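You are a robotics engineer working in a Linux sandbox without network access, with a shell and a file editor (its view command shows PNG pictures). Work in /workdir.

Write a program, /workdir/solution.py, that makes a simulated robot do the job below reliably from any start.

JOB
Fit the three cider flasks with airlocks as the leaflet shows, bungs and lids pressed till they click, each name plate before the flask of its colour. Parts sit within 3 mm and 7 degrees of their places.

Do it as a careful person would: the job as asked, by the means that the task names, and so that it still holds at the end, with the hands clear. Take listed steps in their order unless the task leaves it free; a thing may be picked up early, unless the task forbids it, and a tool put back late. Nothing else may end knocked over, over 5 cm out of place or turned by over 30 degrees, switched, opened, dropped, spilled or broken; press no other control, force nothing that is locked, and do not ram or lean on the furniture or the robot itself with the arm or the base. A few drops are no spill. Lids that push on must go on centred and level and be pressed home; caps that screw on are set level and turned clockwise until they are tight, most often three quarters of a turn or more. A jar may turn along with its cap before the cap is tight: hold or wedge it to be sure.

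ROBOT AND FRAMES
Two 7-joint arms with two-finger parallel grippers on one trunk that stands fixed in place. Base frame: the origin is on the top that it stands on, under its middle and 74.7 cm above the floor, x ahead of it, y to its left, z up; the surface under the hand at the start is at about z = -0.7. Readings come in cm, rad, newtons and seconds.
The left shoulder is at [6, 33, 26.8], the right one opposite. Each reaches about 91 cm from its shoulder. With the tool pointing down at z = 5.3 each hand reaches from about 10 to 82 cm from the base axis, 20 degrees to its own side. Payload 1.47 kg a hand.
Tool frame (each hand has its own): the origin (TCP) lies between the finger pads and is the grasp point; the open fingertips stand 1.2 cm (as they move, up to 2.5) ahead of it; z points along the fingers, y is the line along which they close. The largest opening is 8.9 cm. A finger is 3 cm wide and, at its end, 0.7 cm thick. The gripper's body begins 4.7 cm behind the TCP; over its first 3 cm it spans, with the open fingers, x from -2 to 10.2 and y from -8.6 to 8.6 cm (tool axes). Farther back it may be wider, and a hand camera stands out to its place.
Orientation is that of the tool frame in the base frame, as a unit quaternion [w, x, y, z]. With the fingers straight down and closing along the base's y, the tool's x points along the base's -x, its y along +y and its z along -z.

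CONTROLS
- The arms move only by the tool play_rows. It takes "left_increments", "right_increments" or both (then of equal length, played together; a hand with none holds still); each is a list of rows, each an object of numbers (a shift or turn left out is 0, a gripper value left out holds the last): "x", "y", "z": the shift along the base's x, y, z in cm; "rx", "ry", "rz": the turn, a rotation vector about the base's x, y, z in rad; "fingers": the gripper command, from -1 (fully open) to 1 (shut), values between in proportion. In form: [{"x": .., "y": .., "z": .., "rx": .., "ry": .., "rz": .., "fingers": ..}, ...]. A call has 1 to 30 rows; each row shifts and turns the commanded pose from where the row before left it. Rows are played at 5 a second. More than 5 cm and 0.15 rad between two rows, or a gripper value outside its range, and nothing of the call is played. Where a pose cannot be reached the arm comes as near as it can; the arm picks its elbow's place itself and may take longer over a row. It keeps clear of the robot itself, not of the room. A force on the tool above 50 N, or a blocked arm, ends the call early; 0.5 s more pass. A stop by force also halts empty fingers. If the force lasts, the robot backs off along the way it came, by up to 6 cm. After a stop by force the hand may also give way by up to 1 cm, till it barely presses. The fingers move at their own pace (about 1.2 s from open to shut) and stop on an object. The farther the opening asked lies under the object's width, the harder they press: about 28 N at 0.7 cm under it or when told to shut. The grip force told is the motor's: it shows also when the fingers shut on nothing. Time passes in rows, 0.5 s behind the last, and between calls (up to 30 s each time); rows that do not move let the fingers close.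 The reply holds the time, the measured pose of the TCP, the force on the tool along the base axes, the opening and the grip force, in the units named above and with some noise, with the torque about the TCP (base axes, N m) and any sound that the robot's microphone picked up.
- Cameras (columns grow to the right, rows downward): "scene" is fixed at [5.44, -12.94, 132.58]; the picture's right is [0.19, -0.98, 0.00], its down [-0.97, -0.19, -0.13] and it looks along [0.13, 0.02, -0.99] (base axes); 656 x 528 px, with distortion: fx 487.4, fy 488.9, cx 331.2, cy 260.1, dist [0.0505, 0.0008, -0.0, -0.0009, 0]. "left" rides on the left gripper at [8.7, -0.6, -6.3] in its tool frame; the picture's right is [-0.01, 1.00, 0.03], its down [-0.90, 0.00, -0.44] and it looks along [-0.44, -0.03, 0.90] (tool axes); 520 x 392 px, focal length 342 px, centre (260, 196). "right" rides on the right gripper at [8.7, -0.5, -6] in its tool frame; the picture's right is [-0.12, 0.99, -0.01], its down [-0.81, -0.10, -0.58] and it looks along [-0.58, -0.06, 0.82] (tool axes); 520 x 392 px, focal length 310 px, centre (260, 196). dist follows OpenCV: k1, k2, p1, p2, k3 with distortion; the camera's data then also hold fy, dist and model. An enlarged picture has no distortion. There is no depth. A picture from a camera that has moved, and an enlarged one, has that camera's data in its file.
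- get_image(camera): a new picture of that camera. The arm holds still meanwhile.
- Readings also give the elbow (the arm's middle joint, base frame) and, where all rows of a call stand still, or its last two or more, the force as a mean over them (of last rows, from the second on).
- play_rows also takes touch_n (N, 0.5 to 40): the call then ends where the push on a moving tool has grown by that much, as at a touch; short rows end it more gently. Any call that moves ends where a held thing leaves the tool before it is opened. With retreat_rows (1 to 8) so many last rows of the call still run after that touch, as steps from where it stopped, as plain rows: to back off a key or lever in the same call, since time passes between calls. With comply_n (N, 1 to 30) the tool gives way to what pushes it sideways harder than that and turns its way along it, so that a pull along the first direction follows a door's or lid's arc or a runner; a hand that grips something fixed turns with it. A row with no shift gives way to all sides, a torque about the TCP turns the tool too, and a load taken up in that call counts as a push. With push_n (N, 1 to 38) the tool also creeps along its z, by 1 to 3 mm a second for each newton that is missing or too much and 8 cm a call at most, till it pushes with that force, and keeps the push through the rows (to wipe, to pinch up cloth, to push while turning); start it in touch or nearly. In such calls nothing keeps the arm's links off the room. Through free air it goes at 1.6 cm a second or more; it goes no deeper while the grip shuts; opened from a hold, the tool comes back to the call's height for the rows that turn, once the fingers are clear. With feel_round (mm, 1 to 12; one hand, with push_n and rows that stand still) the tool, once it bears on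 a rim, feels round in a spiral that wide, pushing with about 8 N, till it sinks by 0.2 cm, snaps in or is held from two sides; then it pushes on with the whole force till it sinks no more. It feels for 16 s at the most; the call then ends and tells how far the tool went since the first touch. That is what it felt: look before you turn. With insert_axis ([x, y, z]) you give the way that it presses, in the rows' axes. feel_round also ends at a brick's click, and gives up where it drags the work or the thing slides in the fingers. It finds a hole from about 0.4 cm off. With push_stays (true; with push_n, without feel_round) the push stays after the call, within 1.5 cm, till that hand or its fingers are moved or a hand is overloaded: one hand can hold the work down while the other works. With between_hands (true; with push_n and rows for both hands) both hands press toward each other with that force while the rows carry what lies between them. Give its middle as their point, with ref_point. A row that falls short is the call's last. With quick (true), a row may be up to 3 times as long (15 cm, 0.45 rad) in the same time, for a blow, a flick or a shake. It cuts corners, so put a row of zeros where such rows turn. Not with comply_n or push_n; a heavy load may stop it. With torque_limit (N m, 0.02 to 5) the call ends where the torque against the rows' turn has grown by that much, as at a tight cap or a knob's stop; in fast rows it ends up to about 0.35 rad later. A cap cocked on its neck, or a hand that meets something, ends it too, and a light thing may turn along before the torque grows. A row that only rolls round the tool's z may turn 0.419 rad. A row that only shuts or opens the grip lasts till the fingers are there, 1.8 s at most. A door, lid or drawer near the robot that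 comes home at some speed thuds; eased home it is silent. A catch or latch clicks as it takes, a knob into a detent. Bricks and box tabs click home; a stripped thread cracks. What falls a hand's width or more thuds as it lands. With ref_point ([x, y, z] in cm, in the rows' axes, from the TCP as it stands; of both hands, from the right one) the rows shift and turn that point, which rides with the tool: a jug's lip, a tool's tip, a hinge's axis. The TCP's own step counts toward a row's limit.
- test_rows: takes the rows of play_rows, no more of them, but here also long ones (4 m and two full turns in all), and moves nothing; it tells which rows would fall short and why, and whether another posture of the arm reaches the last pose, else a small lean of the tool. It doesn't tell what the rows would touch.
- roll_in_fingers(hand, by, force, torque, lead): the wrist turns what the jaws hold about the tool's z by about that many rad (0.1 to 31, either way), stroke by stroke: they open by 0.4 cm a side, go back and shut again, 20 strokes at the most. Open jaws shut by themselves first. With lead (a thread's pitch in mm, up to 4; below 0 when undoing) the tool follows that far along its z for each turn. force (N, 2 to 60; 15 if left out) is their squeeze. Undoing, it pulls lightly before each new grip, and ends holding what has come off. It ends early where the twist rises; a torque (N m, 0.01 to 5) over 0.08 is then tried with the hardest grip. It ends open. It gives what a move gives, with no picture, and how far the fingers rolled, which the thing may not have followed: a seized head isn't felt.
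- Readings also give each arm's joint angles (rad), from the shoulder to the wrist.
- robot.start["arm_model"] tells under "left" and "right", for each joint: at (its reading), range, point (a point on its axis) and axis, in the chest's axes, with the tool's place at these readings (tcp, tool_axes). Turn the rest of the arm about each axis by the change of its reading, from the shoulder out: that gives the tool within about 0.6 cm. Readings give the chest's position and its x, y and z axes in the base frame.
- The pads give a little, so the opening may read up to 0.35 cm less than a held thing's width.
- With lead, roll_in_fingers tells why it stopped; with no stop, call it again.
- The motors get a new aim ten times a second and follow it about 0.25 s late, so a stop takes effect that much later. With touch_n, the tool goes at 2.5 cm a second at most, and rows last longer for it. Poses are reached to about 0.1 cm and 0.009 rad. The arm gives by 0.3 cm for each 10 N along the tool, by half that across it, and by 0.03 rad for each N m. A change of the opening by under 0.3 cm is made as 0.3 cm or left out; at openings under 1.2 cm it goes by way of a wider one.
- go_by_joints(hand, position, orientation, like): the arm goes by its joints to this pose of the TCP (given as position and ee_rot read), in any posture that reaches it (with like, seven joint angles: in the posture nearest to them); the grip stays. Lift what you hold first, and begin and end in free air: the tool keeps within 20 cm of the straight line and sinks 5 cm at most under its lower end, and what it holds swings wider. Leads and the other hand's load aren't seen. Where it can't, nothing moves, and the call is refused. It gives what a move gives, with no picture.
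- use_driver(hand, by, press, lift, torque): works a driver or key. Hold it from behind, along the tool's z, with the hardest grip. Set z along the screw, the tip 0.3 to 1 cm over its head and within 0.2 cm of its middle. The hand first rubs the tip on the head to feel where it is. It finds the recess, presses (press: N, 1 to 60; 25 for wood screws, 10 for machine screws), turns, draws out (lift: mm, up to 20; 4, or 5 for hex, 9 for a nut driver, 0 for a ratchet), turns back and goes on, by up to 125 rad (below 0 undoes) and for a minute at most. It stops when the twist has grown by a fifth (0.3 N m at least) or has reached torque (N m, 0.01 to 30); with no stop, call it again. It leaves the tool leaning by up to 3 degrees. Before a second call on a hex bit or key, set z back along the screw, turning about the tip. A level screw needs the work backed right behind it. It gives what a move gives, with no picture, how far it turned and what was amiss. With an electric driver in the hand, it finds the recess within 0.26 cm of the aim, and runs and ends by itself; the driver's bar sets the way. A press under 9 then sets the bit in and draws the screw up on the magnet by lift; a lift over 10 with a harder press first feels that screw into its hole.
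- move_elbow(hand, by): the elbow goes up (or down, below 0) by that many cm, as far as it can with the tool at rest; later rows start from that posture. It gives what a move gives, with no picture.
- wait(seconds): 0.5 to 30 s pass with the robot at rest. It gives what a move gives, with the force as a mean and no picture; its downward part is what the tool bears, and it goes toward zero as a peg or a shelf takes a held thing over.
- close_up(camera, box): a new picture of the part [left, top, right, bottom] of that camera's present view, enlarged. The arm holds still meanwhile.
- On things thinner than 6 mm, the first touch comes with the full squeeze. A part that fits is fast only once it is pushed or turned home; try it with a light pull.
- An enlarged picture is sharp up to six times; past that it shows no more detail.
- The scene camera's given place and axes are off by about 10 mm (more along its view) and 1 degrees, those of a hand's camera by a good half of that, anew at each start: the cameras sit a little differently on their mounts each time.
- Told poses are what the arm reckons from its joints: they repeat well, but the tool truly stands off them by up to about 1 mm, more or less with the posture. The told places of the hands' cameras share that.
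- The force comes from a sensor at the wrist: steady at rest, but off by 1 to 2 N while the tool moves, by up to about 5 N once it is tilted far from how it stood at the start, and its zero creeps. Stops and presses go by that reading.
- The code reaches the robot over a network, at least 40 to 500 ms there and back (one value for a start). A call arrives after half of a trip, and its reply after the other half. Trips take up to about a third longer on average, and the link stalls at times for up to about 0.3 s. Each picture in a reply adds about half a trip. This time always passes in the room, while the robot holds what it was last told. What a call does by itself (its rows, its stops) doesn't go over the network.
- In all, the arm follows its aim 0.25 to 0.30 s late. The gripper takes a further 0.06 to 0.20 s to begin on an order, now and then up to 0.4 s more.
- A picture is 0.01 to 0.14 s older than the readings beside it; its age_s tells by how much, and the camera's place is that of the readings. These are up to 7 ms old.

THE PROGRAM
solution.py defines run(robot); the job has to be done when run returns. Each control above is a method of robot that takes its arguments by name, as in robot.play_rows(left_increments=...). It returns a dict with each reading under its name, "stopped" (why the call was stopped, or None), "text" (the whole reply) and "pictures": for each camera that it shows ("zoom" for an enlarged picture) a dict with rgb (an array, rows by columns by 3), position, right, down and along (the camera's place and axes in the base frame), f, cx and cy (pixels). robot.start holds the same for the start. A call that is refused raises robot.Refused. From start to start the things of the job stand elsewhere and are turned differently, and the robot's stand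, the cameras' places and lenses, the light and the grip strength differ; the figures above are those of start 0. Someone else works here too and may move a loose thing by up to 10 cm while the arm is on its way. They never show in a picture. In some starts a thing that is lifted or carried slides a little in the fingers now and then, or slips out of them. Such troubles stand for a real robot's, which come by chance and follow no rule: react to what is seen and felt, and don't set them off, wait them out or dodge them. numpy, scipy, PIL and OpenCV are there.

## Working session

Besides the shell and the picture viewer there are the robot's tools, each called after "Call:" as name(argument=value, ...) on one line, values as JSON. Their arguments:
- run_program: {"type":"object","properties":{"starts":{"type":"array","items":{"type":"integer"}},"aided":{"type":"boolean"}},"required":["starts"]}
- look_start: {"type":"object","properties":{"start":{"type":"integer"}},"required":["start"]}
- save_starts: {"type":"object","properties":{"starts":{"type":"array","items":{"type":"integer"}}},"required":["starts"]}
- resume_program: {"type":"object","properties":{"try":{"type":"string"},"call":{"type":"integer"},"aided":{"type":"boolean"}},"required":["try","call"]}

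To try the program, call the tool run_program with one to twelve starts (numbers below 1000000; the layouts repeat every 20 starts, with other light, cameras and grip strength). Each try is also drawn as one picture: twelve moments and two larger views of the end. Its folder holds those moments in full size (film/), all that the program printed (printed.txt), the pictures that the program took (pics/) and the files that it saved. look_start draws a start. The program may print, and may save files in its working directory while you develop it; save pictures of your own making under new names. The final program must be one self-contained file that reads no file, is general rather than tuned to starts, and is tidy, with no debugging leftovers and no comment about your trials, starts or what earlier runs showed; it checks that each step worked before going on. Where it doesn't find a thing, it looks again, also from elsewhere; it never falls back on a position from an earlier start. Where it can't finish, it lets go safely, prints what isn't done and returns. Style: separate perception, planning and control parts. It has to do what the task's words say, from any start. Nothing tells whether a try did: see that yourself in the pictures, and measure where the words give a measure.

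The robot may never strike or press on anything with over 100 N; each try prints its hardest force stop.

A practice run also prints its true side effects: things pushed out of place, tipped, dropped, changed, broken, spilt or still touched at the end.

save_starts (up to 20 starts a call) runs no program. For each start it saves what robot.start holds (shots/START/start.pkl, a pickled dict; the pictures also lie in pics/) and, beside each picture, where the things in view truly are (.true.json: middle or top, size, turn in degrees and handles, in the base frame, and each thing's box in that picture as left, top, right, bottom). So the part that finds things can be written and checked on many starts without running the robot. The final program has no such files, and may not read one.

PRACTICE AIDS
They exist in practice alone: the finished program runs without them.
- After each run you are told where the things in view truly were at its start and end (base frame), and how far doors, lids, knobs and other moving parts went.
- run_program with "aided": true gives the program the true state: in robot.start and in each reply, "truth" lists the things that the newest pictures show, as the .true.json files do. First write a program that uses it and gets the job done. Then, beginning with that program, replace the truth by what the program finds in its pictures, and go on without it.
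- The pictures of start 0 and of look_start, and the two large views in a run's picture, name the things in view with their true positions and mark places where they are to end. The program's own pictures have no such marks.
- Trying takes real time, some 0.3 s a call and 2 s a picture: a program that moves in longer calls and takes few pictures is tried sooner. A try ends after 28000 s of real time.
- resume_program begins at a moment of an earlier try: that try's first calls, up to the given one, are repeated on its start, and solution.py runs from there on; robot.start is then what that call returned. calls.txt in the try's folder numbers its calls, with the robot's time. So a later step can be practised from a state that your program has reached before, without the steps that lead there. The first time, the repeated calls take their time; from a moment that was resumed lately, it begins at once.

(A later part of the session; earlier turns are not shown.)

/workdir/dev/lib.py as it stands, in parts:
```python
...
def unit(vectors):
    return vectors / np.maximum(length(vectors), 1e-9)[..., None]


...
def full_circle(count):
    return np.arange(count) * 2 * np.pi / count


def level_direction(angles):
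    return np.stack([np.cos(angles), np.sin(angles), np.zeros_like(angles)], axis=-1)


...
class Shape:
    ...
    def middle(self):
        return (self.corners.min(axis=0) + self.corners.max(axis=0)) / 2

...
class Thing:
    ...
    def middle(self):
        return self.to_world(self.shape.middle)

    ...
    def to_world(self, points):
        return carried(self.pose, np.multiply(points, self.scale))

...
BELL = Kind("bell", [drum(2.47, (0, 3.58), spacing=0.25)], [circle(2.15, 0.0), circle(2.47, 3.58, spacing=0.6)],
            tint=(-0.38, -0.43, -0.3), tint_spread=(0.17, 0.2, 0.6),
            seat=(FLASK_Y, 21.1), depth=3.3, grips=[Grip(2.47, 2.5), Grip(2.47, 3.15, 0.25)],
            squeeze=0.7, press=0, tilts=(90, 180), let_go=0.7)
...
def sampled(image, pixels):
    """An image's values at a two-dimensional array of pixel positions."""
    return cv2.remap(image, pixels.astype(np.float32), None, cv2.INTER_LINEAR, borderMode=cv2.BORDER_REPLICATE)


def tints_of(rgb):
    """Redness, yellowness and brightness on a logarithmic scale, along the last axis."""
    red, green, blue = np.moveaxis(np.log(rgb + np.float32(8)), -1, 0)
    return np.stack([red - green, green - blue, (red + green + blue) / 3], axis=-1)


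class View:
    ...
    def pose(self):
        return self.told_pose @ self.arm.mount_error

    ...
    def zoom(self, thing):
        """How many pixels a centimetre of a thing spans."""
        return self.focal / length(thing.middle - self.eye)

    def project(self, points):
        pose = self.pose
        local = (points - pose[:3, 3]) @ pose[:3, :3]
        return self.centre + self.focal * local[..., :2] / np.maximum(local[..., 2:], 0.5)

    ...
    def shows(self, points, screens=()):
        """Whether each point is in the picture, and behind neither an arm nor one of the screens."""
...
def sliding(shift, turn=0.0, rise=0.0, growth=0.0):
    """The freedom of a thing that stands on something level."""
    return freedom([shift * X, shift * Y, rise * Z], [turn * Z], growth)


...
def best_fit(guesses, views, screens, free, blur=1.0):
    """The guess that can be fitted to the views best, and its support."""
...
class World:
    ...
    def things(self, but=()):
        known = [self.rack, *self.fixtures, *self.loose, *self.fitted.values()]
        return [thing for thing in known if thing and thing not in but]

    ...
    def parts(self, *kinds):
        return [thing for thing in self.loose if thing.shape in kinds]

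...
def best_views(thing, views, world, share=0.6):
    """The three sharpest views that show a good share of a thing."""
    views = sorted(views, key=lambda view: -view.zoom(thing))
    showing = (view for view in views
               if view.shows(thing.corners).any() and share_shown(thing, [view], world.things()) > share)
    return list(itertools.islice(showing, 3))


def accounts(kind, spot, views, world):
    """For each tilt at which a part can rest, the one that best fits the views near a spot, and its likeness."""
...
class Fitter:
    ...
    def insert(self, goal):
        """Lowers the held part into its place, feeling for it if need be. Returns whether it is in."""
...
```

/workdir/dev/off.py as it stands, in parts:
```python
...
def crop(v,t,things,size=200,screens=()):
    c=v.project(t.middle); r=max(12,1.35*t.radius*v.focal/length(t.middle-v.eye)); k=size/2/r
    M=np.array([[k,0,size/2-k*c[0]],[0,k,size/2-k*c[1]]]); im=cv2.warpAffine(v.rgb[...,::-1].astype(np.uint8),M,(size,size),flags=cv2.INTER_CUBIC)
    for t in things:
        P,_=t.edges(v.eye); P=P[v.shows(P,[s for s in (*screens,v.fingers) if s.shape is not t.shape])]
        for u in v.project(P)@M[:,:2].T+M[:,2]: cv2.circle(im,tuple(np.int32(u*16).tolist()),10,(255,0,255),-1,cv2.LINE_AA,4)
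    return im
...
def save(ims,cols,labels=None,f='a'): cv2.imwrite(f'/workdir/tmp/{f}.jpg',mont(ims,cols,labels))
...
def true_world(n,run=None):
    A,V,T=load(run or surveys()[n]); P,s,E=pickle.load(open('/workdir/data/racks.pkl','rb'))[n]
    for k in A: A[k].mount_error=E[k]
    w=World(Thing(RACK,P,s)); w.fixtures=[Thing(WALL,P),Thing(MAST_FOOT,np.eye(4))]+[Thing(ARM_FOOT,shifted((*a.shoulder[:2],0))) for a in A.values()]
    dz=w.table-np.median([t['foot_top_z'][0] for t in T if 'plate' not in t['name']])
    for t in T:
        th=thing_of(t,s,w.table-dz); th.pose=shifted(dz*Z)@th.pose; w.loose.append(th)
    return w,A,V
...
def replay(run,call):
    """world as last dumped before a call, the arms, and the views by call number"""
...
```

```bash
cd /workdir && cat dev/off.py dev/ed.py dev/x_dev.py dev/trace_dev.py dev/rec.py dev/prep.py dev/build.py
```

```text
import sys,pickle,time,glob,re; sys.path.insert(0,'/workdir/dev')
from lib import *
import lib
from mont import mont
np.set_printoptions(suppress=True,precision=2,linewidth=170)
def load(run,sel=None):
    L=pickle.load(open(run+'/log.pkl','rb')); A={s:Arm(s,L['start']) for s in('left','right')}; V=[]; T={}
    for i,l in enumerate(L['log']):
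        if sel is not None and i not in sel: continue
        for a in A.values(): a.read(l['state'])
        a=A[l['cam']]; o=A['left' if l['cam']=='right' else 'right']
        v=View(l['pic'],a,np.vstack([MAST,a.link_spheres(a.posture),o.spheres(o.posture)])); v.tag=l['tag']; v.truth=l.get('truth'); v.state=l['state']; V.append(v)
        for t in l.get('truth') or []: T[t['name'],tuple(np.round(t['centre'][:2]))]=t
    return A,V,list(T.values())
def draw(v,things,screens=(),k=1,mask=False):
    im=cv2.resize(v.rgb[...,::-1].astype(np.uint8),None,fx=k,fy=k,interpolation=cv2.INTER_CUBIC if k>1 else cv2.INTER_AREA)
    if mask: cv2.drawContours(im,cv2.findContours(cv2.resize(np.uint8(np.isfinite(v.robot_distance)),None,fx=k,fy=k),1,1)[0],-1,(255,255,0),1)
    for t in things:
        if t is None: continue
        if not any(s.spacing for s in t.shape.solids): P=t.to_world(np.linspace((-100,0,0),(100,0,0),200))
        else: P,_=t.edges(v.eye)
        P=P[v.shows(P,[s for s in screens if s is not t])]
        for u in (v.project(P)+.5)*k-.5: cv2.circle(im,tuple(np.int32(u*16).tolist()),12 if k>1 else 8,(255,0,255),-1,cv2.LINE_AA,4)
    return im
def crop(v,t,things,size=200,screens=()):
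    c=v.project(t.middle); r=max(12,1.35*t.radius*v.focal/length(t.middle-v.eye)); k=size/2/r
    M=np.array([[k,0,size/2-k*c[0]],[0,k,size/2-k*c[1]]]); im=cv2.warpAffine(v.rgb[...,::-1].astype(np.uint8),M,(size,size),flags=cv2.INTER_CUBIC)
    for t in things:
        P,_=t.edges(v.eye); P=P[v.shows(P,[s for s in (*screens,v.fingers) if s.shape is not t.shape])]
        for u in v.project(P)@M[:,:2].T+M[:,2]: cv2.circle(im,tuple(np.int32(u*16).tolist()),10,(255,0,255),-1,cv2.LINE_AA,4)
    return im
def err(a): s,t=difference(np.eye(4),a.mount_error); return np.r_[s,np.degrees(t)]
def yaw(t): return np.degrees(np.arctan2(t.pose[1,0],t.pose[0,0]))
def save(ims,cols,labels=None,f='a'): cv2.imwrite(f'/workdir/tmp/{f}.jpg',mont(ims,cols,labels))
NAMES={'airlock cup':CUP,'airlock bell':BELL,'rubber bung':BUNG,'airlock lid':LID,'red name plate':PLATES[0],'yellow name plate':PLATES[1],'green name plate':PLATES[2],'slotted block':BLOCK,'airlock rest':REST}
SCALES={0:1.065,1:.923,2:.981,3:.959,4:1.013,5:1.032,6:.933,7:.928,8:.959,9:1.076,10:.928,11:1.004,12:.946,13:1.047,14:1.0,15:1.043,16:1.0,17:.975,18:.969,19:1.004}
def true_things(T,s):
    out=[]
    for t in T:
        if t['name'] in NAMES and t['tilt']<3:
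            out.append(Thing(NAMES[t['name']],shifted((*t['centre'][:2],t['foot_top_z'][0]))@turned(Z,np.radians(t['yaw'])),s))
    return out
def surveys(): return sorted(glob.glob('/workdir/runs/01[234]_*'),key=lambda r:int(r.split('start')[-1])%20)
def thing_of(t,s,table):
    n=t['name']; Y_=turned(Z,np.radians(t['yaw']))
    if n=='leaflet': return Thing(LEAFLET,shifted((*t['centre'][:2],table))@Y_@shifted((0,-t['size'][1]/2,0)),t['size'][0]/43)
    sh=NAMES[n]
    return Thing(sh,shifted(t['centre'])@Y_@turned(X,np.radians(t['tilt']))@shifted(-s*sh.middle),s)
def true_world(n,run=None):
    A,V,T=load(run or surveys()[n]); P,s,E=pickle.load(open('/workdir/data/racks.pkl','rb'))[n]
    for k in A: A[k].mount_error=E[k]
    w=World(Thing(RACK,P,s)); w.fixtures=[Thing(WALL,P),Thing(MAST_FOOT,np.eye(4))]+[Thing(ARM_FOOT,shifted((*a.shoulder[:2],0))) for a in A.values()]
    dz=w.table-np.median([t['foot_top_z'][0] for t in T if 'plate' not in t['name']])
    for t in T:
        th=thing_of(t,s,w.table-dz); th.pose=shifted(dz*Z)@th.pose; w.loose.append(th)
    return w,A,V
def tilt(g): return int(round(np.degrees(np.arccos(np.clip(-g.pose[2,2],-1,1))*(1 if g.pose[2,0]<0 else -1))))
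SH={s.name:s for s in (RACK,BLOCK,REST,LEAFLET,ARM_FOOT,WALL,*KINDS)}
def full_world(n):
    """true world, completed by found furniture and the found direction of lying cups"""
    w,A,V=true_world(n)
    for name,P,s in pickle.load(open(f'/workdir/data/found{n}.pkl','rb')):
        t=Thing(SH[name],P,s)
        if t.shape not in KINDS and w.missing(t.shape) and (n,t.shape)!=(14,REST): w.loose.append(t)
        for p in w.parts(CUP):
            if t.shape is CUP and not is_upright(p) and length(p.middle-t.middle)<1.5 and p.pose[:3,2]@P[:3,2]<0: p.pose=shifted(p.middle)@turned(Z,np.pi)@shifted(-p.middle)@p.pose
    for a in A.values(): a.parking=parking(w,a)
    return w,A,V
SH[MAST_FOOT.name]=MAST_FOOT
def replay(run,call):
    """world as last dumped before a call, the arms, and the views by call number"""
    run=glob.glob(f'/workdir/runs/{run}*')[0]; L=pickle.load(open(run+'/log.pkl','rb')); A,V,_=load(run); W=L['worlds']; D=W[max([k for k in W if k<=call] or [min(W)])]
    mk=lambda t:Thing(SH[t[0]],t[1],t[2]); w=World(mk(D['rack'])); w.loose=[mk(t) for t in D['loose']]
    w.fixtures=[Thing(ARM_FOOT,shifted((*a.shoulder[:2],0))) for a in A.values()]+[Thing(MAST_FOOT,np.eye(4)),Thing(WALL,w.rack.pose)]
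    for n,i in D['fitted']: w.fitted[SH[n],i]=w.seat(SH[n],i)
    st=[c[2] for c in L['calls'][:call] if 'left_position' in c[2]][-1]
    for k,a in A.items(): a.mount_error=D['mount'][k]; a.parking=parking(w,a); a.read(st)
    return w,A,{int(v.tag[1:]):v for v in V},L
def calls(L,a,b):
    for i in range(a,b+1):
        n,k,r=L['calls'][i-1]
        if n=='get_image' or isinstance(r,str): print(i,n,r if isinstance(r,str) else ''); continue
        h=k.get('hand') or ('left' if 'left_increments' in k else 'right'); rows=k.get(h+'_increments',[])
        print(i,n[:4],h[0],len(rows),np.array([sum(x.get(c,0) for x in rows) for c in 'xyz']),{a:b for a,b in k.items() if a in('touch_n','push_n')},'t',r['t'],r[h+'_position'],'F',r[h+'_force'],'w',r[h+'_gripper_width'],r[h+'_gripper_force'],(r['stopped'] or '')[:90],r.get('heard',''))
def ed(f,*pairs):
    f='/workdir/src/'+f if '/' not in f else f; s=open(f).read()
    for a,b in zip(pairs[::2],pairs[1::2]):
        if isinstance(a,tuple):
            i=s.index(a[0]); j=s.index(a[1],i+1) if a[1] else len(s); s=s[:i]+b+s[j:]
        else:
            assert s.count(a)==1,(s.count(a),a); s=s.replace(a,b)
    open(f,'w').write(s)
_run = run
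def run(robot):
    import sys; sys.path.insert(0,'/workdir/dev')
    from rec import Rec, watchdog
    import trace_dev
    watchdog(2400); robot=Rec(robot); trace_dev.install(globals(),robot)
    try: _run(robot)
    finally: robot.save()
"""prints what the program does; G = the program's globals"""
import numpy as np, time, functools, pickle
def install(G,robot):
    np.set_printoptions(suppress=True,precision=2,linewidth=200)
    Thing,Visit,diff=G['Thing'],G['Visit'],G['difference']
    def fmt(x):
        if isinstance(x,Thing): return f'{x.shape.name}@{x.middle}/{np.degrees(np.arccos(np.clip(x.pose[2,2],-1,1))):.0f}'
        if isinstance(x,G['Arm']): return x.side[0]
        if isinstance(x,Visit): return f'goal{x.goal[:3,3]}'
        if isinstance(x,G['Transfer']): return f"{x.pick.arm.side} {fmt(x.part)} w{x.grasp.width:.1f} tilt {np.degrees(np.arccos(-x.pick.goal[2,2].clip(-1,1))):.0f}->{np.degrees(np.arccos(-x.place.goal[2,2].clip(-1,1))):.0f} seat {bool(x.seat)} q{x.pick.goal_posture} q{x.place.goal_posture}"
        if isinstance(x,G['Shape']): return x.name
        if isinstance(x,np.ndarray): return str(x[:3,3] if x.shape==(4,4) else x)
        if isinstance(x,float): return f'{x:.2f}'
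        if isinstance(x,dict): return '{'+', '.join(f'{fmt(k)}:{fmt(v)}' for k,v in x.items())+'}'
        if isinstance(x,(list,tuple)): return '['+' '.join(filter(None,map(fmt,x)))+']'
        return str(x) if isinstance(x,(bool,int,str,np.bool_,type(None))) else ''
    def stamp(): return f'{len(robot.calls):4d} {robot.last["t"]:4.0f}'
    def wrap(owner,name,show=None):
        f=owner[name] if isinstance(owner,dict) else getattr(owner,name)
        def g(*a,**k):
            t=time.process_time(); r=f(*a,**k); t=time.process_time()-t
            print(stamp(),name,show(r,*a,**k) if show else fmt(r),f'({t:.0f}s)' if t>2 else '',flush=True); return r
        owner.__setitem__(name,g) if isinstance(owner,dict) else setattr(owner,name,g)
    def truth(th):
        T=robot.log[-1].get('truth') or []
        T=[t for t in T if t['name'].endswith(th.shape.name)]
        if not T: return ''
        t=min(T,key=lambda t:np.linalg.norm(t['centre']-th.middle)); return f" err{th.middle-t['centre']}/{t['tilt']}"
    def dump(w,arms):
        s=lambda t:(t.shape.name,t.pose,t.scale)
        robot.worlds[len(robot.calls)]=dict(rack=s(w.rack),loose=[s(t) for t in w.loose],fitted=[(k.name,i) for k,i in w.fitted],mount={a.side:a.mount_error for a in arms})
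    robot.worlds={}
    wrap(G,'find_rack'); wrap(G,'match_plates'); wrap(G,'calibrate',lambda r,l,V,s:f'{r.pose[:3,3]} {r.scale:.3f} {G["support"](r,V,s):.2f}')
    wrap(G,'take_stock',lambda r,w,V:f'views {len(V)} missing {[(s.name,w.missing(s)) for s in G["KINDS"]+G["FURNITURE"] if w.missing(s)]} doubt {fmt(r)}')
    wrap(G,'next_transfer',lambda r,w,arms,seat:(dump(w,arms),f'======== {fmt(r)}')[1])
    wrap(G,'follow_up',lambda r,w,v,p:f'{fmt(p)}{truth(p)} share {G["share_shown"](p,[v],w.screens()):.2f} like {G["likeness"](p,[v],w):.2f} losses {fmt(w.losses)}')
    wrap(G,'find_held',lambda r,p,v:f'moved {(r.middle-p.middle)@v.tool[:3,:3]} {np.degrees(np.linalg.norm(diff(p.pose,r.pose)[1])):.1f}deg{truth(r)}')
    wrap(G,'rack_offset',lambda r,v,w,s:f'{G["carried"](r,s[0].middle)-s[0].middle}')
    wrap(G,'find_seated',lambda r,s,v,w:f'{r and r.middle-s.middle}{r and truth(r)}')
    wrap(G['Scout'],'look_at',lambda r,s,t,*a:f'{t} {[(v.arm.side,v.eye) for v in r]}')
    wrap(G['Driver'],'sink',lambda r,d,a,g,f:f'{f} -> {r:.2f} side {(a.tool-g)[:2,3]} clicks {d.clicks}')
    wrap(G['Driver'],'set_fingers',lambda r,d,a,o:f'{o:.2f} -> {a.opening:.2f} {robot.last[a.side+"_gripper_force"]}')
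    for n in ('insert','press_home'): wrap(G['Fitter'],n,lambda r,f,*a:f'{fmt(r)} clicks {f.driver.clicks}')
import pickle, time, numpy as np, cv2
def watchdog(sec):
    import signal, faulthandler
    def h(*a): raise KeyboardInterrupt('watchdog')
    try: signal.signal(signal.SIGALRM,h); signal.alarm(int(sec))
    except ValueError: pass
    faulthandler.dump_traceback_later(sec+60,exit=True,file=open('watchdog.txt','w'))
class Rec:
    """records every call and reply"""
    def __init__(s,r):
        s.r=r; s.start=r.start; s.Refused=r.Refused; s.calls=[]; s.last=r.start; s.log=[]; s.wall=0; s.t0=time.time(); s.resumed=None
        if r.start.get('t',1)>0.5:
            s.resumed=R=pickle.load(open('/workdir/tmp/resume.pkl','rb')); s.calls=[('old',{},'')]*R['call']
            s.start={**R['start'],**s.wait(seconds=0.5)}; s.start['pictures']={c:s.get_image(camera=c)['pictures'][c] for c in('left','right')}
    def __getattr__(s,n):
        def f(**k):
            t=time.time()
            try: r=getattr(s.r,n)(**k)
            except s.Refused as e:
                print('  # refused',n,e); s.calls.append((n,k,str(e))); raise
            finally: s.wall+=time.time()-t
            s.calls.append((n,k,r))
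            if 'left_position' in r: s.last=r
            if n=='go_by_joints':
                q=np.array(r[k['hand']+'_joint angles'])
                if abs(q-k['like']).max()>0.12 or r['stopped']: print('  # joints off',len(s.calls),k['hand'],np.round(k['like'],2),q.round(2),r['stopped'])
            if n=='play_rows' and r['stopped'] and 'as was asked' not in r['stopped']: print('  # stop',len(s.calls),r['stopped'][:150])
            if r.get('heard'): print('  # heard',len(s.calls),r['heard'])
            for p in (r.get('pictures') or {}).values():
                s.log.append(dict(cam=k['camera'],tag=f'c{len(s.calls)}',pic=p,state={a:b for a,b in s.last.items() if a not in('pictures','text')},truth=r.get('truth')))
            return r
        return f
    def save(s):
        print(f'  # calls {len(s.calls)} pics {len(s.log)} sim {s.last["t"]:.0f} robot wall {s.wall:.0f} own {time.time()-s.t0-s.wall:.0f}')
        pickle.dump(dict(start=s.start,log=s.log,calls=s.calls,worlds=s.__dict__.get('worlds')),open('log.pkl','wb'))
"""python dev/prep.py RUN CALL: prepares a resume"""
import sys,glob,pickle
L=pickle.load(open(glob.glob(f'/workdir/runs/{sys.argv[1]}*')[0]+'/log.pkl','rb')); c=int(sys.argv[2]); W=L['worlds'] or {}; k=max([k for k in W if k<=c],default=None)
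pickle.dump(dict(start=L['start'],call=c,world=W.get(k)),open('/workdir/tmp/resume.pkl','wb')); print('world from call',k)
import glob,sys
src=''.join(open(f).read() for f in sorted(glob.glob('/workdir/src/*.py'))).rstrip()+'\n'
open('/workdir/dev/lib.py','w').write(src)
if len(sys.argv)>1:
    extra=''.join('\n\n'+open(f).read() for f in sys.argv[1:] if f!='final')
    open('/workdir/solution.py','w').write(src+extra)
compile(src,'lib','exec'); print(src.count('\n'),'lines')
```

```bash
cd /workdir && cat dev/x_toss.py; ls runs/020_start98; cat runs/020_start98/printed.txt | cut -c1-260 | head -150
```

```text
def _toss(robot):
    job=Job(robot); w,d=job.world,job.driver; plates=job.scout.survey()
    def lay(part,tilt,h=0,again=True):
        if not part or part not in w.loose: return part
        P=Planner(w,d.arms,part); r=resting(part.shape,part.scale,turned(Y,np.radians(tilt)),h)
        if part.pose[2,2]>-.9: P.holds=[(a,g) for g in grasps(r) for a in d.arms]
        for spot in itertools.islice(P.free_spots(),3):
            poses=shifted(spot)@turned(Z,full_circle(12))@r.pose
            tr=P.transfer(np.vstack([spun(replace(r,pose=p))[::12] for p in poses]))
            if tr: break
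        else: print('no plan',part.shape.name,tilt); return
        print('TOSS',part.shape.name,tilt,h,spot)
        f=Fitter(d,tr)
        try:
            f.take()
            if h:
                d.enter(tr.place); d.reach(f.arm,tr.place.goal); f.arm.load=None; d.set_fingers(f.arm,8)
                e=resting(part.shape,part.scale,np.eye(4),0); e.pose=shifted(spot)@e.pose; w.loose.append(e)
            else: f.set_down(tr.place)
            d.back_out(f.arm,keep=1); d.look(f.arm)
            print('  truth',[(t['name'],t['centre'],t['tilt']) for t in robot.log[-1].get('truth') or [] if length((t['centre']-spot)[:2])<15])
            d.back_out(f.arm); return w.loose[-1]
        except Setback as e:
            print('Setback',e); job.recover(f)
            if again: return lay(part,tilt,h,False)
    print([(t.shape.name,t.middle,int(np.degrees(np.arccos(t.pose[2,2].clip(-1,1))))) for t in w.loose if not is_upright(t)])
    inv=[p for p in w.parts(LID) if min(length(p.middle-np.array([[64.3,-24.1,.8],[59.4,-55.1,.8]])))<2]
    for p in inv:
        if p.pose[2,2]>-.9: p.pose=shifted(p.middle*(1,1,0))@resting(LID,p.scale,turned(X,np.pi),w.table).pose
    if inv: lay(inv[0],110)
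    if inv[1:]: lay(inv[1],50,4.5) or lay(inv[1],50,6)
    for kind,acts in ((BELL,[(90,0),(90,0)]),(CUP,[(90,0)])):
        ps=sorted(w.parts(kind),key=lambda p:-min(min(t.distance(p.middle[None])[0] for t in w.things(but=[p])),8)+min(length(p.middle-a.shoulder) for a in d.arms)/20)
        for p,a in zip(ps,acts): e=lay(p,*a)
        if kind is BELL: lay(e,180)
    for k,flask in zip(plates,range(3)):
        tr=next_transfer(w,d.arms,w.seat(k,flask))
        if not tr: continue
        f=Fitter(d,tr)
        try:
            f.take(); d.back_out(f.arm); f.arm.load=None; d.set_fingers(f.arm,8)
        except Setback as e: print('Setback',e); job.recover(f)
        spot=tr.part.middle
    for a in (0,2.1,4.2): job.scout.look_at(spot,Z+.4*level_direction(a),46)
    print('  truth',[(t['name'],t['centre'],t['tilt']) for t in robot.log[-1].get('truth') or [] if 'plate' in t['name']])
    for p in w.parts(*AIRLOCK):
        if not is_upright(p): w.lose(p)
    w.losses=w.losses[::3]+[spot]
    print('TOSSED')
    job.scout.search([])
    for k in PLATES:
        if w.missing(k): w.fixtures.append(Thing(k,shifted(spot)))
    print([(t.shape.name,t.middle,int(np.degrees(np.arccos(t.pose[2,2].clip(-1,1))))) for t in w.loose if not is_upright(t)])
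    next_transfer(w,d.arms,w.seat(BUNG,1))
MOST_LOOKS=7
def run(robot):
    import sys; sys.path.insert(0,'/workdir/dev')
    from rec import Rec, watchdog
    import trace_dev
    watchdog(2400); robot=Rec(robot); trace_dev.install(globals(),robot)
    try: _toss(robot)
    finally: robot.save()
calls.txt
film
film.png
log.pkl
pics
printed.txt
solution.py
watchdog.txt
 140  311 calibrate [ 35.35 -23.22  -0.54] 0.966 0.65 
 140  311 find_rack rack@[ 35.35 -23.22   8.01]/0 (2s)
  # joints off 141 right [-1.4  -0.1   0.    1.    0.    1.95  0.  ] [-1.24 -0.1  -0.12  1.   -0.02  1.95  0.02] None
 144  324 look_at [ 35.35 -23.22   8.01] [('left', array([ 38.19, -31.92,  53.07]))] 
 146  327 look_at [ 35.35 -23.22   8.01] [('left', array([ 53.22, -10.37,  48.37]))] 
 148  330 look_at [ 35.35 -23.22   8.01] [('left', array([31.76,  2.88, 45.67]))] 
 150  334 look_at [ 35.35 -23.22   8.01] [('left', array([ 23.58, -24.85,  52.42]))] 
 154  343 look_at [ 35.35 -23.22   8.01] [('right', array([ 39.08, -49.33,  45.66]))] 
 156  346 look_at [ 35.35 -23.22   8.01] [('right', array([ 64.67, -19.11,  43.22]))] 
 158  349 look_at [ 35.35 -23.22   8.01] [('right', array([31.77,  2.97, 45.63]))] 
 160  353 look_at [ 35.35 -23.22   8.01] [('right', array([ 23.62, -24.85,  52.5 ]))] 
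 160  353 calibrate [ 35.39 -22.94  -0.51] 0.970 0.70 
 160  353 match_plates [red name plate yellow name plate green name plate] 
 160  353 take_stock views 10 missing [] doubt [] (24s)
[('lid', array([ 64.5 , -24.16,   0.63]), 180), ('lid', array([ 59.51, -55.21,   0.63]), 180), ('bung', array([ 56.87, -60.66,   0.96]), 180), ('bung', array([ 64.22, -41.42,   1.31]), 65)]
TOSS lid 110 0 [ 65.19 -20.91  -0.51]
 161  380 set_fingers 6.05 -> 6.05 0.0 
 164  385 follow_up lid@[ 64.44 -24.08   0.94]/180 err[0.14 0.02 0.14]/180 share 1.00 like 0.53 losses [] 
 166  390 follow_up lid@[ 64.44 -24.14   0.99]/180 err[ 0.14 -0.04  0.19]/180 share 1.00 like 0.47 losses [] 
 169  395 set_fingers 3.25 -> 4.80 27.6 
 177  414 find_held moved [-0.03 -0.01 -0.03] 0.1deg err[ 0.06 -0.11  0.11]/111 
 179  418 sink 4.0 -> 0.27 side [ 0.03 -0.02] clicks 0 
 180  420 set_fingers 5.50 -> 5.47 0.0 
  truth [('airlock lid', [65.5, -21.0, 1.8], 107)]
no plan lid 50
TOSS lid 50 6 [ 19.04 -67.55  -0.51]
 185  429 set_fingers 6.05 -> 6.08 0.1 
  # joints off 187 right [-0.65  0.04  0.84  2.08 -1.41  1.4   2.09] [-0.47  0.04  0.66  2.08 -1.4   1.39  2.08] None
 189  438 follow_up lid@[ 59.53 -55.24   0.97]/180 err[ 0.13 -0.14  0.17]/180 share 1.00 like 0.46 losses [] 
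 191  444 follow_up lid@[ 59.46 -55.12   1.21]/180 share 0.68 like 0.46 losses [[ 56.84 -60.69   1.49]] 
 194  449 set_fingers 3.25 -> 4.77 27.7 
  # refused go_by_joints it found no way there; nothing moved
Setback go_by_joints was refused: it found no way there; nothing moved
  # joints off 199 right [-0.65  0.04  0.84  2.08 -1.41  1.4   2.09] [-0.43  0.04  0.62  2.08 -1.4   1.39  2.09] None
 202  464 find_held moved [ 0.03 -0.    0.04] 0.1deg 
 204  467 sink 4.0 -> 0.01 side [ 0.06 -0.06] clicks 0 
 205  469 set_fingers 5.47 -> 5.44 0.0 
TOSS bell 90 0 [ 19.04 -67.55  -0.51]
 209  480 set_fingers 3.70 -> 3.65 0.0 
  # joints off 210 right [ 0.23  0.07  0.28  1.31 -0.33  1.83  1.36] [ 0.11  0.07  0.41  1.3  -0.35  1.83  1.36] None
 213  488 follow_up bell@[12.46  7.47  1.18]/0 share 1.00 like 0.63 losses [[ 56.84 -60.69   1.49]] 
 215  493 follow_up bell@[12.61  7.62  1.37]/0 share 1.00 like 0.63 losses [[ 56.84 -60.69   1.49]] 
 218  498 set_fingers 1.70 -> 2.40 21.5 
  # refused go_by_joints it found no way there; nothing moved
Setback go_by_joints was refused: it found no way there; nothing moved
 226  512 find_held moved [-0.12 -0.02 -0.12] 0.0deg 
 228  515 sink 4.0 -> 0.06 side [-0.    0.06] clicks 0 
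 229  517 set_fingers 3.10 -> 3.12 0.1 
TOSS bell 90 0 [ 19.04 -67.55  -0.51]
 233  527 set_fingers 3.70 -> 3.71 0.1 
 236  531 follow_up bell@[16.25 -6.57  1.12]/0 share 1.00 like 0.65 losses [[ 56.84 -60.69   1.49]] 
 238  536 follow_up bell@[16.39 -6.38  1.34]/0 share 1.00 like 0.59 losses [[ 56.84 -60.69   1.49]] 
 241  542 set_fingers 1.70 -> 2.40 21.3 
 250  560 find_held moved [-0.07 -0.01 -0.07] 0.1deg 
 252  567 sink 4.0 -> 0.12 side [-0.02  0.05] clicks 0 
 253  568 set_fingers 3.10 -> 3.12 0.0 
  truth []
TOSS bell 180 0 [ 19.04 -67.55  -0.51]
 258  576 set_fingers 3.70 -> 3.71 0.0 
  # joints off 259 right [-0.21 -0.01 -0.15  0.92 -0.05  1.8   0.29] [-0.08 -0.01 -0.28  0.91 -0.05  1.81  0.29] None
 262  585 follow_up bell@[ 19.17 -67.41   0.52]/90 share 1.00 like 0.57 losses [[ 56.84 -60.69   1.49]] 
 264  590 follow_up bell@[ 19.12 -67.38   0.46]/90 share 1.00 like 0.59 losses [[ 56.84 -60.69   1.49]] 
 267  596 set_fingers 1.70 -> 2.40 21.6 
 274  610 find_held moved [-0.03 -0.03 -0.04] 0.1deg 
 276  616 sink 4.0 -> 0.19 side [0.06 0.03] clicks 0 
 277  618 set_fingers 3.10 -> 3.12 0.1 
  truth []
TOSS cup 90 0 [41.26 36.39 -0.51]
 282  629 set_fingers 5.33 -> 5.28 0.0 
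 287  638 follow_up cup@[49.13 19.28  3.3 ]/0 share 1.00 like 0.38 losses [[ 56.84 -60.69   1.49]] 
 289  642 follow_up cup@[49.09 19.33  3.27]/0 share 1.00 like 0.34 losses [[ 56.84 -60.69   1.49]] 
 292  649 set_fingers 3.23 -> 3.92 17.1 
 300  667 find_held moved [-0.04 -0.09 -0.04] 0.1deg 
 302  673 sink 4.0 -> 0.01 side [-0.04  0.08] clicks 0 
 303  674 set_fingers 4.73 -> 4.77 0.1 
  truth []
 307  680 next_transfer ======== right red name plate@[ 41.23 -63.63   2.32]/0 w4.7 tilt 0->0 seat True q[-0.71  0.28 -0.    2.25  0.    0.61 -1.53] q[ 0.79 -0.19  0.    2.85  0.    0.48 -2.49] 
 308  683 set_fingers 5.97 -> 6.00 0.1 
  # joints off 311 right [-0.72 -0.03 -0.    1.68 -0.    1.49 -1.53] [-0.93 -0.03  0.21  1.68  0.01  1.49 -1.54] None
 313  695 follow_up red name plate@[ 41.31 -63.68   2.43]/0 share 0.68 like 0.48 losses [[ 56.84 -60.69   1.49]] 
 315  699 follow_up red name plate@[ 41.32 -63.68   2.48]/0 share 0.71 like 0.51 losses [[ 56.84 -60.69   1.49]] 
 318  705 set_fingers 3.47 -> 4.64 27.6 
  # heard 322 thud
 322  712 set_fingers 8.00 -> 8.03 0.0 
 322  712 next_transfer ======== right yellow name plate@[ 30.08 -53.57   2.32]/0 w4.7 tilt 0->0 seat True q[-0.71 -0.14  0.    2.79  0.    0.49 -1.52] q[ 0.38 -0.41  0.    3.03  0.    0.51 -2.89] 
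 323  716 set_fingers 5.97 -> 5.92 0.0 
 326  720 follow_up yellow name plate@[ 30.14 -53.57   2.36]/0 share 0.68 like 0.47 losses [[ 56.84 -60.69   1.49]] 
 328  725 follow_up yellow name plate@[ 30.13 -53.55   2.43]/0 share 0.68 like 0.45 losses [[ 56.84 -60.69   1.49]] 
 331  731 set_fingers 3.47 -> 4.64 27.9 
  # heard 335 thud
 335  738 set_fingers 8.00 -> 8.03 0.1 
 335  738 next_transfer ======== right green name plate@[ 35.71 -58.63   2.32]/0 w4.7 tilt 0->0 seat True q[-0.71  0.08 -0.    2.53  0.    0.53 -1.53] q[-0.12 -0.41  0.    3.03  0.    0.51  2.89] 
 336  741 set_fingers 5.97 -> 5.92 0.0 
 339  745 follow_up green name plate@[ 35.71 -58.61   2.43]/0 share 0.68 like 0.51 losses [[ 56.84 -60.69   1.49]] 
 341  749 follow_up green name plate@[ 35.71 -58.57   2.45]/0 share 0.71 like 0.57 losses [[ 56.84 -60.69   1.49]] 
 344  755 set_fingers 3.47 -> 4.64 28.0 
  # heard 348 thud
 348  762 set_fingers 8.00 -> 8.03 0.0 
 350  765 look_at [ 35.71 -58.57   2.45] [('right', array([ 52.69, -58.58,  45.48]))] 
 352  769 look_at [ 35.71 -58.57   2.45] [('right', array([ 27.28, -43.83,  45.53]))] 
 354  773 look_at [ 35.71 -58.57   2.45] [('right', array([ 27.15, -73.38,  45.44]))] 
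  truth []
TOSSED
 356  776 look_at [ 35.71 -58.57   2.45] [('right', array([ 48.59, -67.27,  45.95]))] 
 356  776 take_stock views 1 missing [('yellow name plate', 1), ('bung', 1), ('cup', 1), ('bell', 1), ('lid', 1)] doubt [bell@[ 19.3  -67.81   1.23]/0] (3s)
 358  782 look_at [ 59.46 -55.12   1.49] [('right', array([ 54.55, -53.25,  47.46]))] 
 358  782 take_stock views 2 missing [('yellow name plate', 1), ('cup', 1), ('bell', 1), ('lid', 1)] doubt [bell@[ 19.3  -67.81   1.23]/0 lid@[ 65.71 -21.47   1.83]/90] (4s)
 360  790 look_at [ 56.84 -60.69   1.49] [('right', array([ 61.85, -80.26,  43.11]))] 
 360  790 take_stock views 3 missing [('yellow name plate', 1), ('cup', 1), ('lid', 1)] doubt [lid@[ 65.71 -21.47   1.83]/90] (4s)
 362  797 look_at [ 65.71 -21.47   1.83] [('right', array([ 73.06, -16.22,  47.23]))] 
 362  797 take_stock views 4 missing [('yellow name plate', 1), ('cup', 1), ('lid', 1)] doubt [lid@[ 65.64 -21.     1.71]/110] (4s)
 364  803 look_at [ 65.64 -21.     1.71] [('right', array([ 61.08, -22.92,  47.76]))] 
 364  803 take_stock views 5 missing [('yellow name plate', 1), ('cup', 1)] doubt [] (5s)
 368  816 look_at [36.22 43.78  0.49] [('left', array([47.96, 46.01, 44.67]))] 
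 368  816 take_stock views 6 missing [('yellow name plate', 1)] doubt [] (4s)
 370  824 look_at [-0.92 -9.71  0.49] [('left', array([ 1.48, -1.48, 45.51]))] 
 370  824 take_stock views 7 missing [('yellow name plate', 1)] doubt [] 
[('green name plate', array([ 32.27, -62.24,  -0.11]), 89), ('bung', array([ 64.31, -41.3 ,   1.31]), 65), ('red name plate', array([ 48.49, -64.52,  -0.11]), 90), ('lid', array([ 65.66, -21.02,   1.71]), 109), ('cup', array([40.92, 36.2 ,  1.54]), 89)]
 370  824 next_transfer ======== right bung@[ 51.6  -29.74   0.96]/0 w3.9 tilt 0->0 seat True q[0.07 0.29 0.   2.3  0.   0.56 0.07] q[ 0.31 -0.41  0.    2.55  0.    1.01  0.18] 
  # calls 370 pics 50 sim 824 robot wall 463 own 73
```

```bash
cd /workdir && cat dev/dry.py dev/mock.py dev/mont.py dev/par.sh dev/plan_test.py dev/find_test.py dev/flip_test.py
```

```text
"""logic test without pictures or physics"""
from mock import *
from rec import Rec, watchdog
import trace_dev
n=int(sys.argv[1]); watchdog(400)
W,A,V=full_world(n); G=lib.__dict__; m=Mock(surveys()[n]); robot=Rec(m)
G['find_rack']=lambda *a:W.rack; G['calibrate']=lambda r,*a:r; G['match_plates']=lambda *a:PLATES
def ts(w,v):
    if not w.loose and not w.fitted: w.loose+=W.loose
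    return {}
G['take_stock']=ts; G['follow_up']=lambda *a:None; G['find_held']=lambda p,v:p; G['rack_offset']=lambda *a:np.eye(4); G['find_seated']=lambda s,*a:s
def sink(d,a,g,f): d.move(a,g); d.clicks+=f>35; return 0.0
Driver.sink=sink; sf=Driver.set_fingers
def fingers(d,a,o):
    grip=sys._getframe(2).f_code.co_name=='take' and len(a.way_back)>1
    m.state[a.side+'_gripper_force']=20*grip; sf(d,a,o+(sys._getframe(2).f_locals['self'].kind.squeeze if grip else 0))
Driver.set_fingers=fingers
trace_dev.install(G,robot); t=time.time(); lib.run(robot); print(len(robot.calls),time.time()-t)
"""kinematic stand-in: pictures come from the nearest logged view"""
from off import *
class Mock:
    class Refused(Exception): pass
    def __init__(s,run):
        L=pickle.load(open(run+'/log.pkl','rb')); s.start=L['start']; s.L=L['log']; s.state={k:v for k,v in s.start.items() if k!='pictures'}; s.A={k:Arm(k,s.start) for k in('left','right')}; s.n=0
    def put(s,h,q):
        T=s.A[h].tool_at(q); x,y,z,w=Rotation.from_matrix(T[:3,:3]).as_quat()
        s.state.update({h+'_position':T[:3,3],h+'_ee_rot':[w,x,y,z],h+'_joint angles':np.array(q),'stopped':None,'text':''}); s.A[h].read(s.state); s.n+=1; assert s.n<3000; return dict(s.state)
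    def go_by_joints(s,hand,position,orientation,like): return s.put(hand,np.array(like))
    def get_image(s,camera):
        a=s.A[camera]; C=a.tool@a.mount
        return dict(pictures={camera:min((l['pic'] for l in s.L if l['cam']==camera),key=lambda p:length(p['position']-C[:3,3]))})
    def play_rows(s,**k):
        h='left' if 'left_increments' in k else 'right'; a=s.A[h]; T=a.tool; P=[]; assert 1<=len(k[h+'_increments'])<=30
        for r in k[h+'_increments']:
            sh=np.array([r.get(c,0) for c in 'xyz']); tu=np.array([r.get('r'+c,0) for c in 'xyz']); assert length(sh)<=5 and length(tu)<=.15
            T=nudged(T,sh,tu); P.append(T)
            if 'fingers' in r: s.state[h+'_gripper_width']=(1-r['fingers'])*4.44
        q=a.follow(a.posture,P); assert q is not None
        return s.put(h,q[-1])
import sys, cv2, numpy as np
def mont(ims, cols, labels=None):
    h=max(i.shape[0] for i in ims); w=max(i.shape[1] for i in ims)
    rows=(len(ims)+cols-1)//cols
    out=np.zeros((rows*h,cols*w,3),np.uint8)
    for k,i in enumerate(ims):
        r,c=divmod(k,cols)
        if i.ndim==2: i=np.dstack([i]*3)
        out[r*h:r*h+i.shape[0],c*w:c*w+i.shape[1]]=i
        if labels: 
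            cv2.putText(out,str(labels[k]),(c*w+4,r*h+h-8),0,0.55,(0,0,0),3)
            cv2.putText(out,str(labels[k]),(c*w+4,r*h+h-8),0,0.55,(0,255,255),1)
    return out
if __name__=='__main__':
    o=sys.argv[1]; cols=int(sys.argv[2]); fs=sys.argv[3:]
    cv2.imwrite(o,mont([cv2.imread(f) for f in fs],cols,[f[-32:] for f in fs]))
#!/bin/bash
# dev/par.sh script : runs the script on layouts 0-9 and 10-19 in parallel
export OMP_NUM_THREADS=1 OPENBLAS_NUM_THREADS=1
timeout 560 python "$@" 0 1 2 3 4 5 6 7 8 9 > /workdir/tmp/p1.txt 2>&1 &
timeout 560 python "$@" 10 11 12 13 14 15 16 17 18 19 > /workdir/tmp/p2.txt 2>&1; wait; cat /workdir/tmp/p1.txt /workdir/tmp/p2.txt
from off import *
for n in map(int,sys.argv[1:]):
    w,A,V=full_world(n); arms=list(A.values()); out=[]; t0=time.time()
    for kinds in (PLATES,[BUNG]*3,[CUP]*3,[BELL]*3,[LID]*3):
        for i in (1,0,2):
            k=kinds[i]; s=w.seat(k,i); o=''
            for _ in range(3):
                T=next_transfer(w,arms,s) if w.parts(k) else None
                o+='--' if not T else f"{'B'*(T.part.shape is not k)}{T.pick.arm.side[0]}{tilt(T.grasp)}{'' if k.is_round else 'ef'[int(T.grasp.width<2)]}"
                if not T: break
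                T.pick.arm.posture=T.place.entry_posture; b=arms[T.pick.arm is arms[0]]; b.posture=b.parking
                if T.seat: w.loose.remove(T.part); w.fitted[k,i]=s; break
                T.part.pose=T.place.goal@inverse(T.grasp.pose); o+='>'
            out.append(o)
        out.append('|')
    print(n,' '.join(out),'%.0fs'%(time.time()-t0),flush=True)
from off import *
ims=[];labs=[]
for n in map(int,sys.argv[1:]):
    w,A,V=true_world(n); true=w.loose; w.loose=[]; t0=time.time(); out=[]
    def show(p,l):
        b=best_views(p,V,w)
        if b: ims.append(crop(b[0],p,[p],130)); labs.append(f'{n} {p.shape.name[:4]} {l} v{len(b)}')
        return len(b)
    w.fixtures=[t for t in w.fixtures if t.shape not in (BLOCK,)]; ALL=find_parts(KINDS,V,w)
    for k in KINDS:
        F=[(p,l) for p,l in ALL.items() if p.shape is k]; o=[]; T=[t for t in true if t.shape is k]; hit=set()
        for p,sc in F:
            t=min(T,key=lambda t:length(t.middle-p.middle)); e=length(t.middle-p.middle); ang=np.degrees(np.arccos(np.clip(t.pose[:3,2]@p.pose[:3,2],-1,1))); ang=ang if is_upright(t) else min(ang,180-ang)
            if e<3:
                if t not in hit:
                    o.append(f'{sc*100:.0f}'+(f'(e{e:.1f})' if e>.6 else '')+(f'(a{ang:.0f})' if ang>15 else ''))
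                    if sc<.35 or e>1 or ang>15: show(p,o[-1])
                hit.add(t)
            elif sc>.27:
                o.append(f'X{sc*100:.0f}')
                if sc>.3: show(p,o[-1])
        out.append(' '.join(o+[f'MISS{show(t,"MISS")}' for t in T if t not in hit]))
    print(n,' | '.join(out),'%.0fs'%(time.time()-t0),flush=True)
pickle.dump((ims,labs),open(f'/workdir/tmp/ims{sys.argv[1]}.pkl','wb'))
"""can fallen parts be planned to the seat?"""
from off import *
rng=np.random.default_rng(1)
for n in map(int,sys.argv[1:]):
    w,A,V=full_world(n); arms=list(A.values())
    for a in arms: a.posture=a.parking
    for kind in [PLATES[0]]+AIRLOCK:
        for tl in kind.tilts:
            loose=list(w.loose); ps=w.parts(kind); p=ps[rng.integers(len(ps))]
            for _ in range(50):
                q=resting(kind,p.scale,turned(Z,rng.uniform(0,7))@turned(X,-np.radians(tl)),w.table); q.pose=shifted(np.r_[p.middle[:2]+rng.normal(size=2)*5,0])@q.pose
                if min(t.distance(q.corners).min() for t in w.things(but=[p]))>0.5 and w.over_bench(q.middle): break
            w.loose=[t for t in w.loose if t not in ps]+[q]; out=[]; t0=time.time()
            for step in range(4):
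                tr=next_transfer(w,arms,w.seat(kind,0))
                if not tr: out.append('NONE'); break
                f=lambda v:int(round(np.degrees(np.arccos(-v.goal[2,2].clip(-1,1)))*np.sign(v.goal[2,0]+1e-6)))
                e=replace(tr.part,pose=tr.place.goal@inverse(tr.grasp.pose))
                out.append(f"{tr.pick.arm.side[0]} {'' if tr.part.shape is kind else tr.part.shape.name} {f(tr.pick)}>{f(tr.place)} {'seat' if tr.seat else int(np.degrees(np.arccos(e.pose[2,2].clip(-1,1))))}")
                if tr.seat: break
                w.loose=[t for t in w.loose if t is not tr.part]+[e]
            print(n,kind.name,tl,out,round(time.time()-t0),flush=True); w.loose=loose
```

```bash
cd /workdir && python dev/build.py && cat > tmp/t1.py <<'E'
import sys; sys.path.insert(0,'/workdir/dev')
from off import *
w,A,V,L=replay('020',370)
ims=[];labs=[]
print([(t.shape.name,t.middle,int(np.degrees(np.arccos(t.pose[2,2].clip(-1,1))))) for t in w.loose])
for c,v in V.items():
    for p in w.parts(BELL):
        if v.shows(p.middle[None]).all() and (c>=213):
            ims.append(crop(v,p,[],150)); labs.append(f'{c} z{v.zoom(p):.0f}')
save(ims,8,labs)
E
python tmp/t1.py
```

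```text
2097 lines
[('leaflet', array([66.44, 20.67, 12.55]), 0), ('cup', array([47.93, -5.07,  3.29]), 0), ('cup', array([37.75,  8.24,  3.29]), 0), ('lid', array([54.51, -7.61,  0.7 ]), 0), ('bung', array([ 51.6 , -29.74,   0.96]), 0), ('bell', array([35.12, 21.2 ,  1.14]), 0), ('slotted block', array([ 35.56, -58.79,   0.07]), 0), ('airlock rest', array([28.91, 11.64,  0.86]), 0), ('bell', array([12.61,  7.62,  1.37]), 0), ('green name plate', array([ 32.27, -62.24,  -0.11]), 89), ('bung', array([ 64.31, -41.3 ,   1.31]), 65), ('red name plate', array([ 48.49, -64.52,  -0.11]), 90), ('lid', array([ 59.89, -54.75,   0.63]), 0), ('bung', array([ 64.04, -61.75,   0.96]), 0), ('bell', array([ 19.29, -67.79,   1.23]), 0), ('lid', array([ 65.66, -21.02,   1.71]), 109), ('cup', array([40.92, 36.2 ,  1.54]), 89)]
```

View /workdir/tmp/a.jpg

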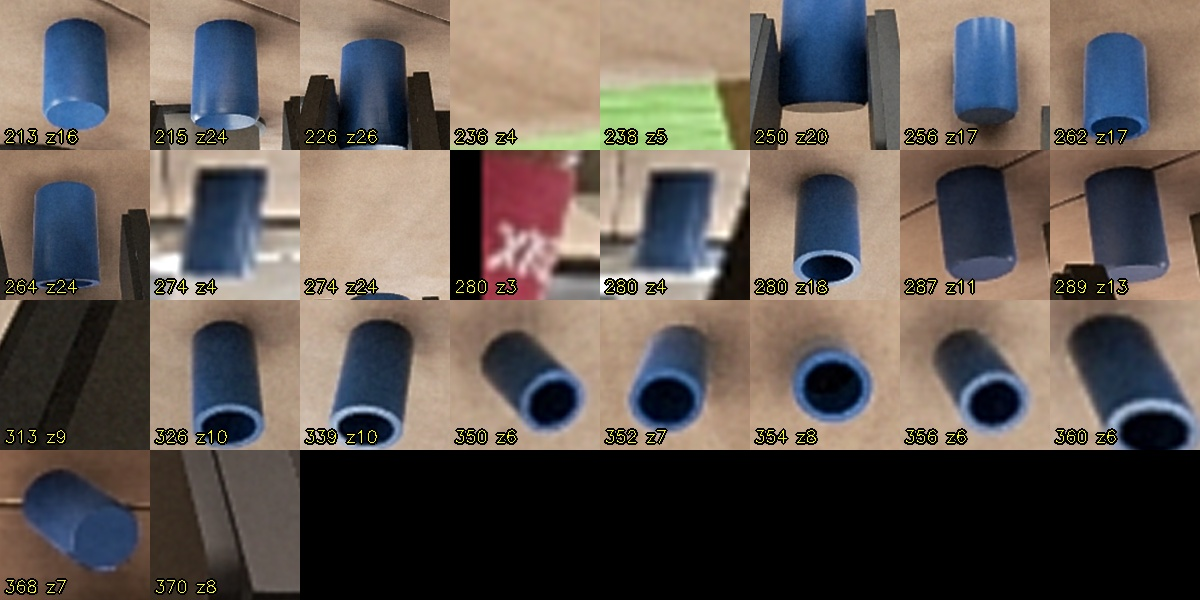

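```bash
cd /workdir && cat > tmp/t2.py <<'E'
import sys; sys.path.insert(0,'/workdir/dev')
from off import *
def dark(bell,view):
    ring=level_direction(full_circle(16))
    facing = unit(view.eye - bell.middle) @ bell.pose[:3, 2]
    end = BELL.height * (facing > 0) * Z
    middle, rim = np.median(tints_of(sampled(view.rgb, view.project(bell.to_world(np.array([0.4 * ring + end, 1.1 * ring + end])))))[..., 2],axis=1)
    return facing, rim-middle
w,A,V,L=replay('020',370)
for c,spot in ((213,(12.5,7.5,1)),(215,(12.5,7.5,1)),(236,(16.3,-6.5,1)),(238,(16.3,-6.5,1)),(256,(19.1,-67.4,1)),(262,(19.1,-67.4,1)),(264,(19.1,-67.4,1)),(280,(19.1,-67.6,1)),(326,(19.1,-67.6,1)),(339,(19.1,-67.6,1)),(350,(19.1,-67.6,1)),(352,(19.1,-67.6,1)),(354,(19.1,-67.6,1)),(356,(19.1,-67.6,1)),(360,(19.1,-67.6,1))):
    print(c,[(int(np.degrees(np.arccos(p.pose[2,2].clip(-1,1)))),round(l,2),np.round(dark(p,V[c]),2)) for p,l in accounts(BELL,np.array(spot),[V[c]],w)])
for n in range(0,20,2):
    w,A,V=true_world(n); o=[]
    for p in w.parts(BELL):
        vs=best_views(p,V,w)
        if vs:
            q,_=best_fit([p],vs,w.things(),sliding(.5)); o+=[dark(q,v)[1] for v in vs]
    print(n,np.array(o))
E
python tmp/t2.py
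```

```text
213 [(0, np.float64(0.62), array([0.56, 0.03])), (89, np.float64(0.41), array([ 0.82, -0.03])), (180, np.float64(0.65), array([-0.56,  0.04]))]
215 [(0, np.float64(0.55), array([ 0.37, -0.01])), (89, np.float64(0.37), array([ 0.92, -0.11])), (180, np.float64(0.58), array([-0.37, -0.01]))]
236 [(0, np.float64(0.63), array([0.58, 0.  ])), (89, np.float64(0.32), array([-0.08, -0.04])), (180, np.float64(0.64), array([-0.58,  0.01]))]
238 [(0, np.float64(0.51), array([ 0.37, -0.23])), (89, np.float64(0.38), array([ 0.92, -0.15])), (180, np.float64(0.55), array([-0.37, -0.23]))]
256 [(0, np.float64(0.37), array([0.93, 0.  ])), (89, np.float64(0.52), array([-0.37,  0.2 ])), (180, np.float64(0.31), array([-0.94,  0.06]))]
262 [(0, np.float64(0.36), array([0.87, 0.05])), (89, np.float64(0.56), array([-0.48,  0.84])), (180, np.float64(0.34), array([-0.88,  0.02]))]
264 [(0, np.float64(0.33), array([0.96, 0.02])), (89, np.float64(0.57), array([0.25, 1.27])), (180, np.float64(0.3), array([-0.96,  0.01]))]
280 [(0, np.float64(0.52), array([0.59, 2.22])), (89, np.float64(0.36), array([0.8, 0.2])), (180, np.float64(0.53), array([-0.59,  2.21]))]
326 [(0, np.float64(0.51), array([0.58, 1.89])), (89, np.float64(0.33), array([ 0.05, -0.02])), (180, np.float64(0.54), array([-0.58,  1.89]))]
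339 [(0, np.float64(0.47), array([0.57, 2.24])), (89, np.float64(0.21), array([-0.08, -0.  ])), (180, np.float64(0.52), array([-0.57,  2.08]))]
350 [(0, np.float64(0.42), array([0.79, 2.14])), (89, np.float64(0.32), array([-0.62,  0.91])), (180, np.float64(0.43), array([-0.78,  2.28]))]
352 [(0, np.float64(0.34), array([0.87, 1.73])), (89, np.float64(0.28), array([-0.48, -0.  ])), (180, np.float64(0.34), array([-0.87,  1.85]))]
354 [(0, np.float64(0.3), array([0.98, 2.2 ])), (89, np.float64(0.17), array([-0.19,  0.06])), (180, np.float64(0.28), array([-0.98,  2.21]))]
356 [(0, np.float64(0.35), array([0.84, 2.1 ])), (89, np.float64(0.26), array([-0.53,  0.08])), (180, np.float64(0.37), array([-0.83,  2.34]))]
360 [(0, np.float64(0.38), array([0.69, 2.07])), (89, np.float64(0.43), array([-0.73,  0.78])), (180, np.float64(0.42), array([-0.68,  2.46]))]
0 [ 0.01  0.04  0.04 -0.06 -0.12  0.01  0.02  0.21]
2 [ 0.14  0.12  0.09  0.11 -0.02 -0.01 -0.09  0.03]
4 [-0.01  0.05  0.11 -0.04 -0.   -0.11  0.    0.1   0.11]
6 [0.12 0.03 0.17 0.13 0.12 0.22 0.15]
8 [-0.02 -0.03  0.01  0.01 -0.02 -0.09 -0.06  0.04 -0.05]
10 [ 0.09  0.05  0.06  0.03 -0.01  0.09 -0.01]
12 [ 0.04  0.23  0.01 -0.05 -0.01  0.02  0.03  0.07]
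14 [-0.01 -0.01 -0.01 -0.02 -0.04 -0.02 -0.01 -0.02 -0.  ]
16 [0.15 0.2  0.1  0.09 0.03 0.01 0.13 0.22]
18 [ 0.05 -0.05 -0.06 -0.03  0.06  0.09 -0.04]
```

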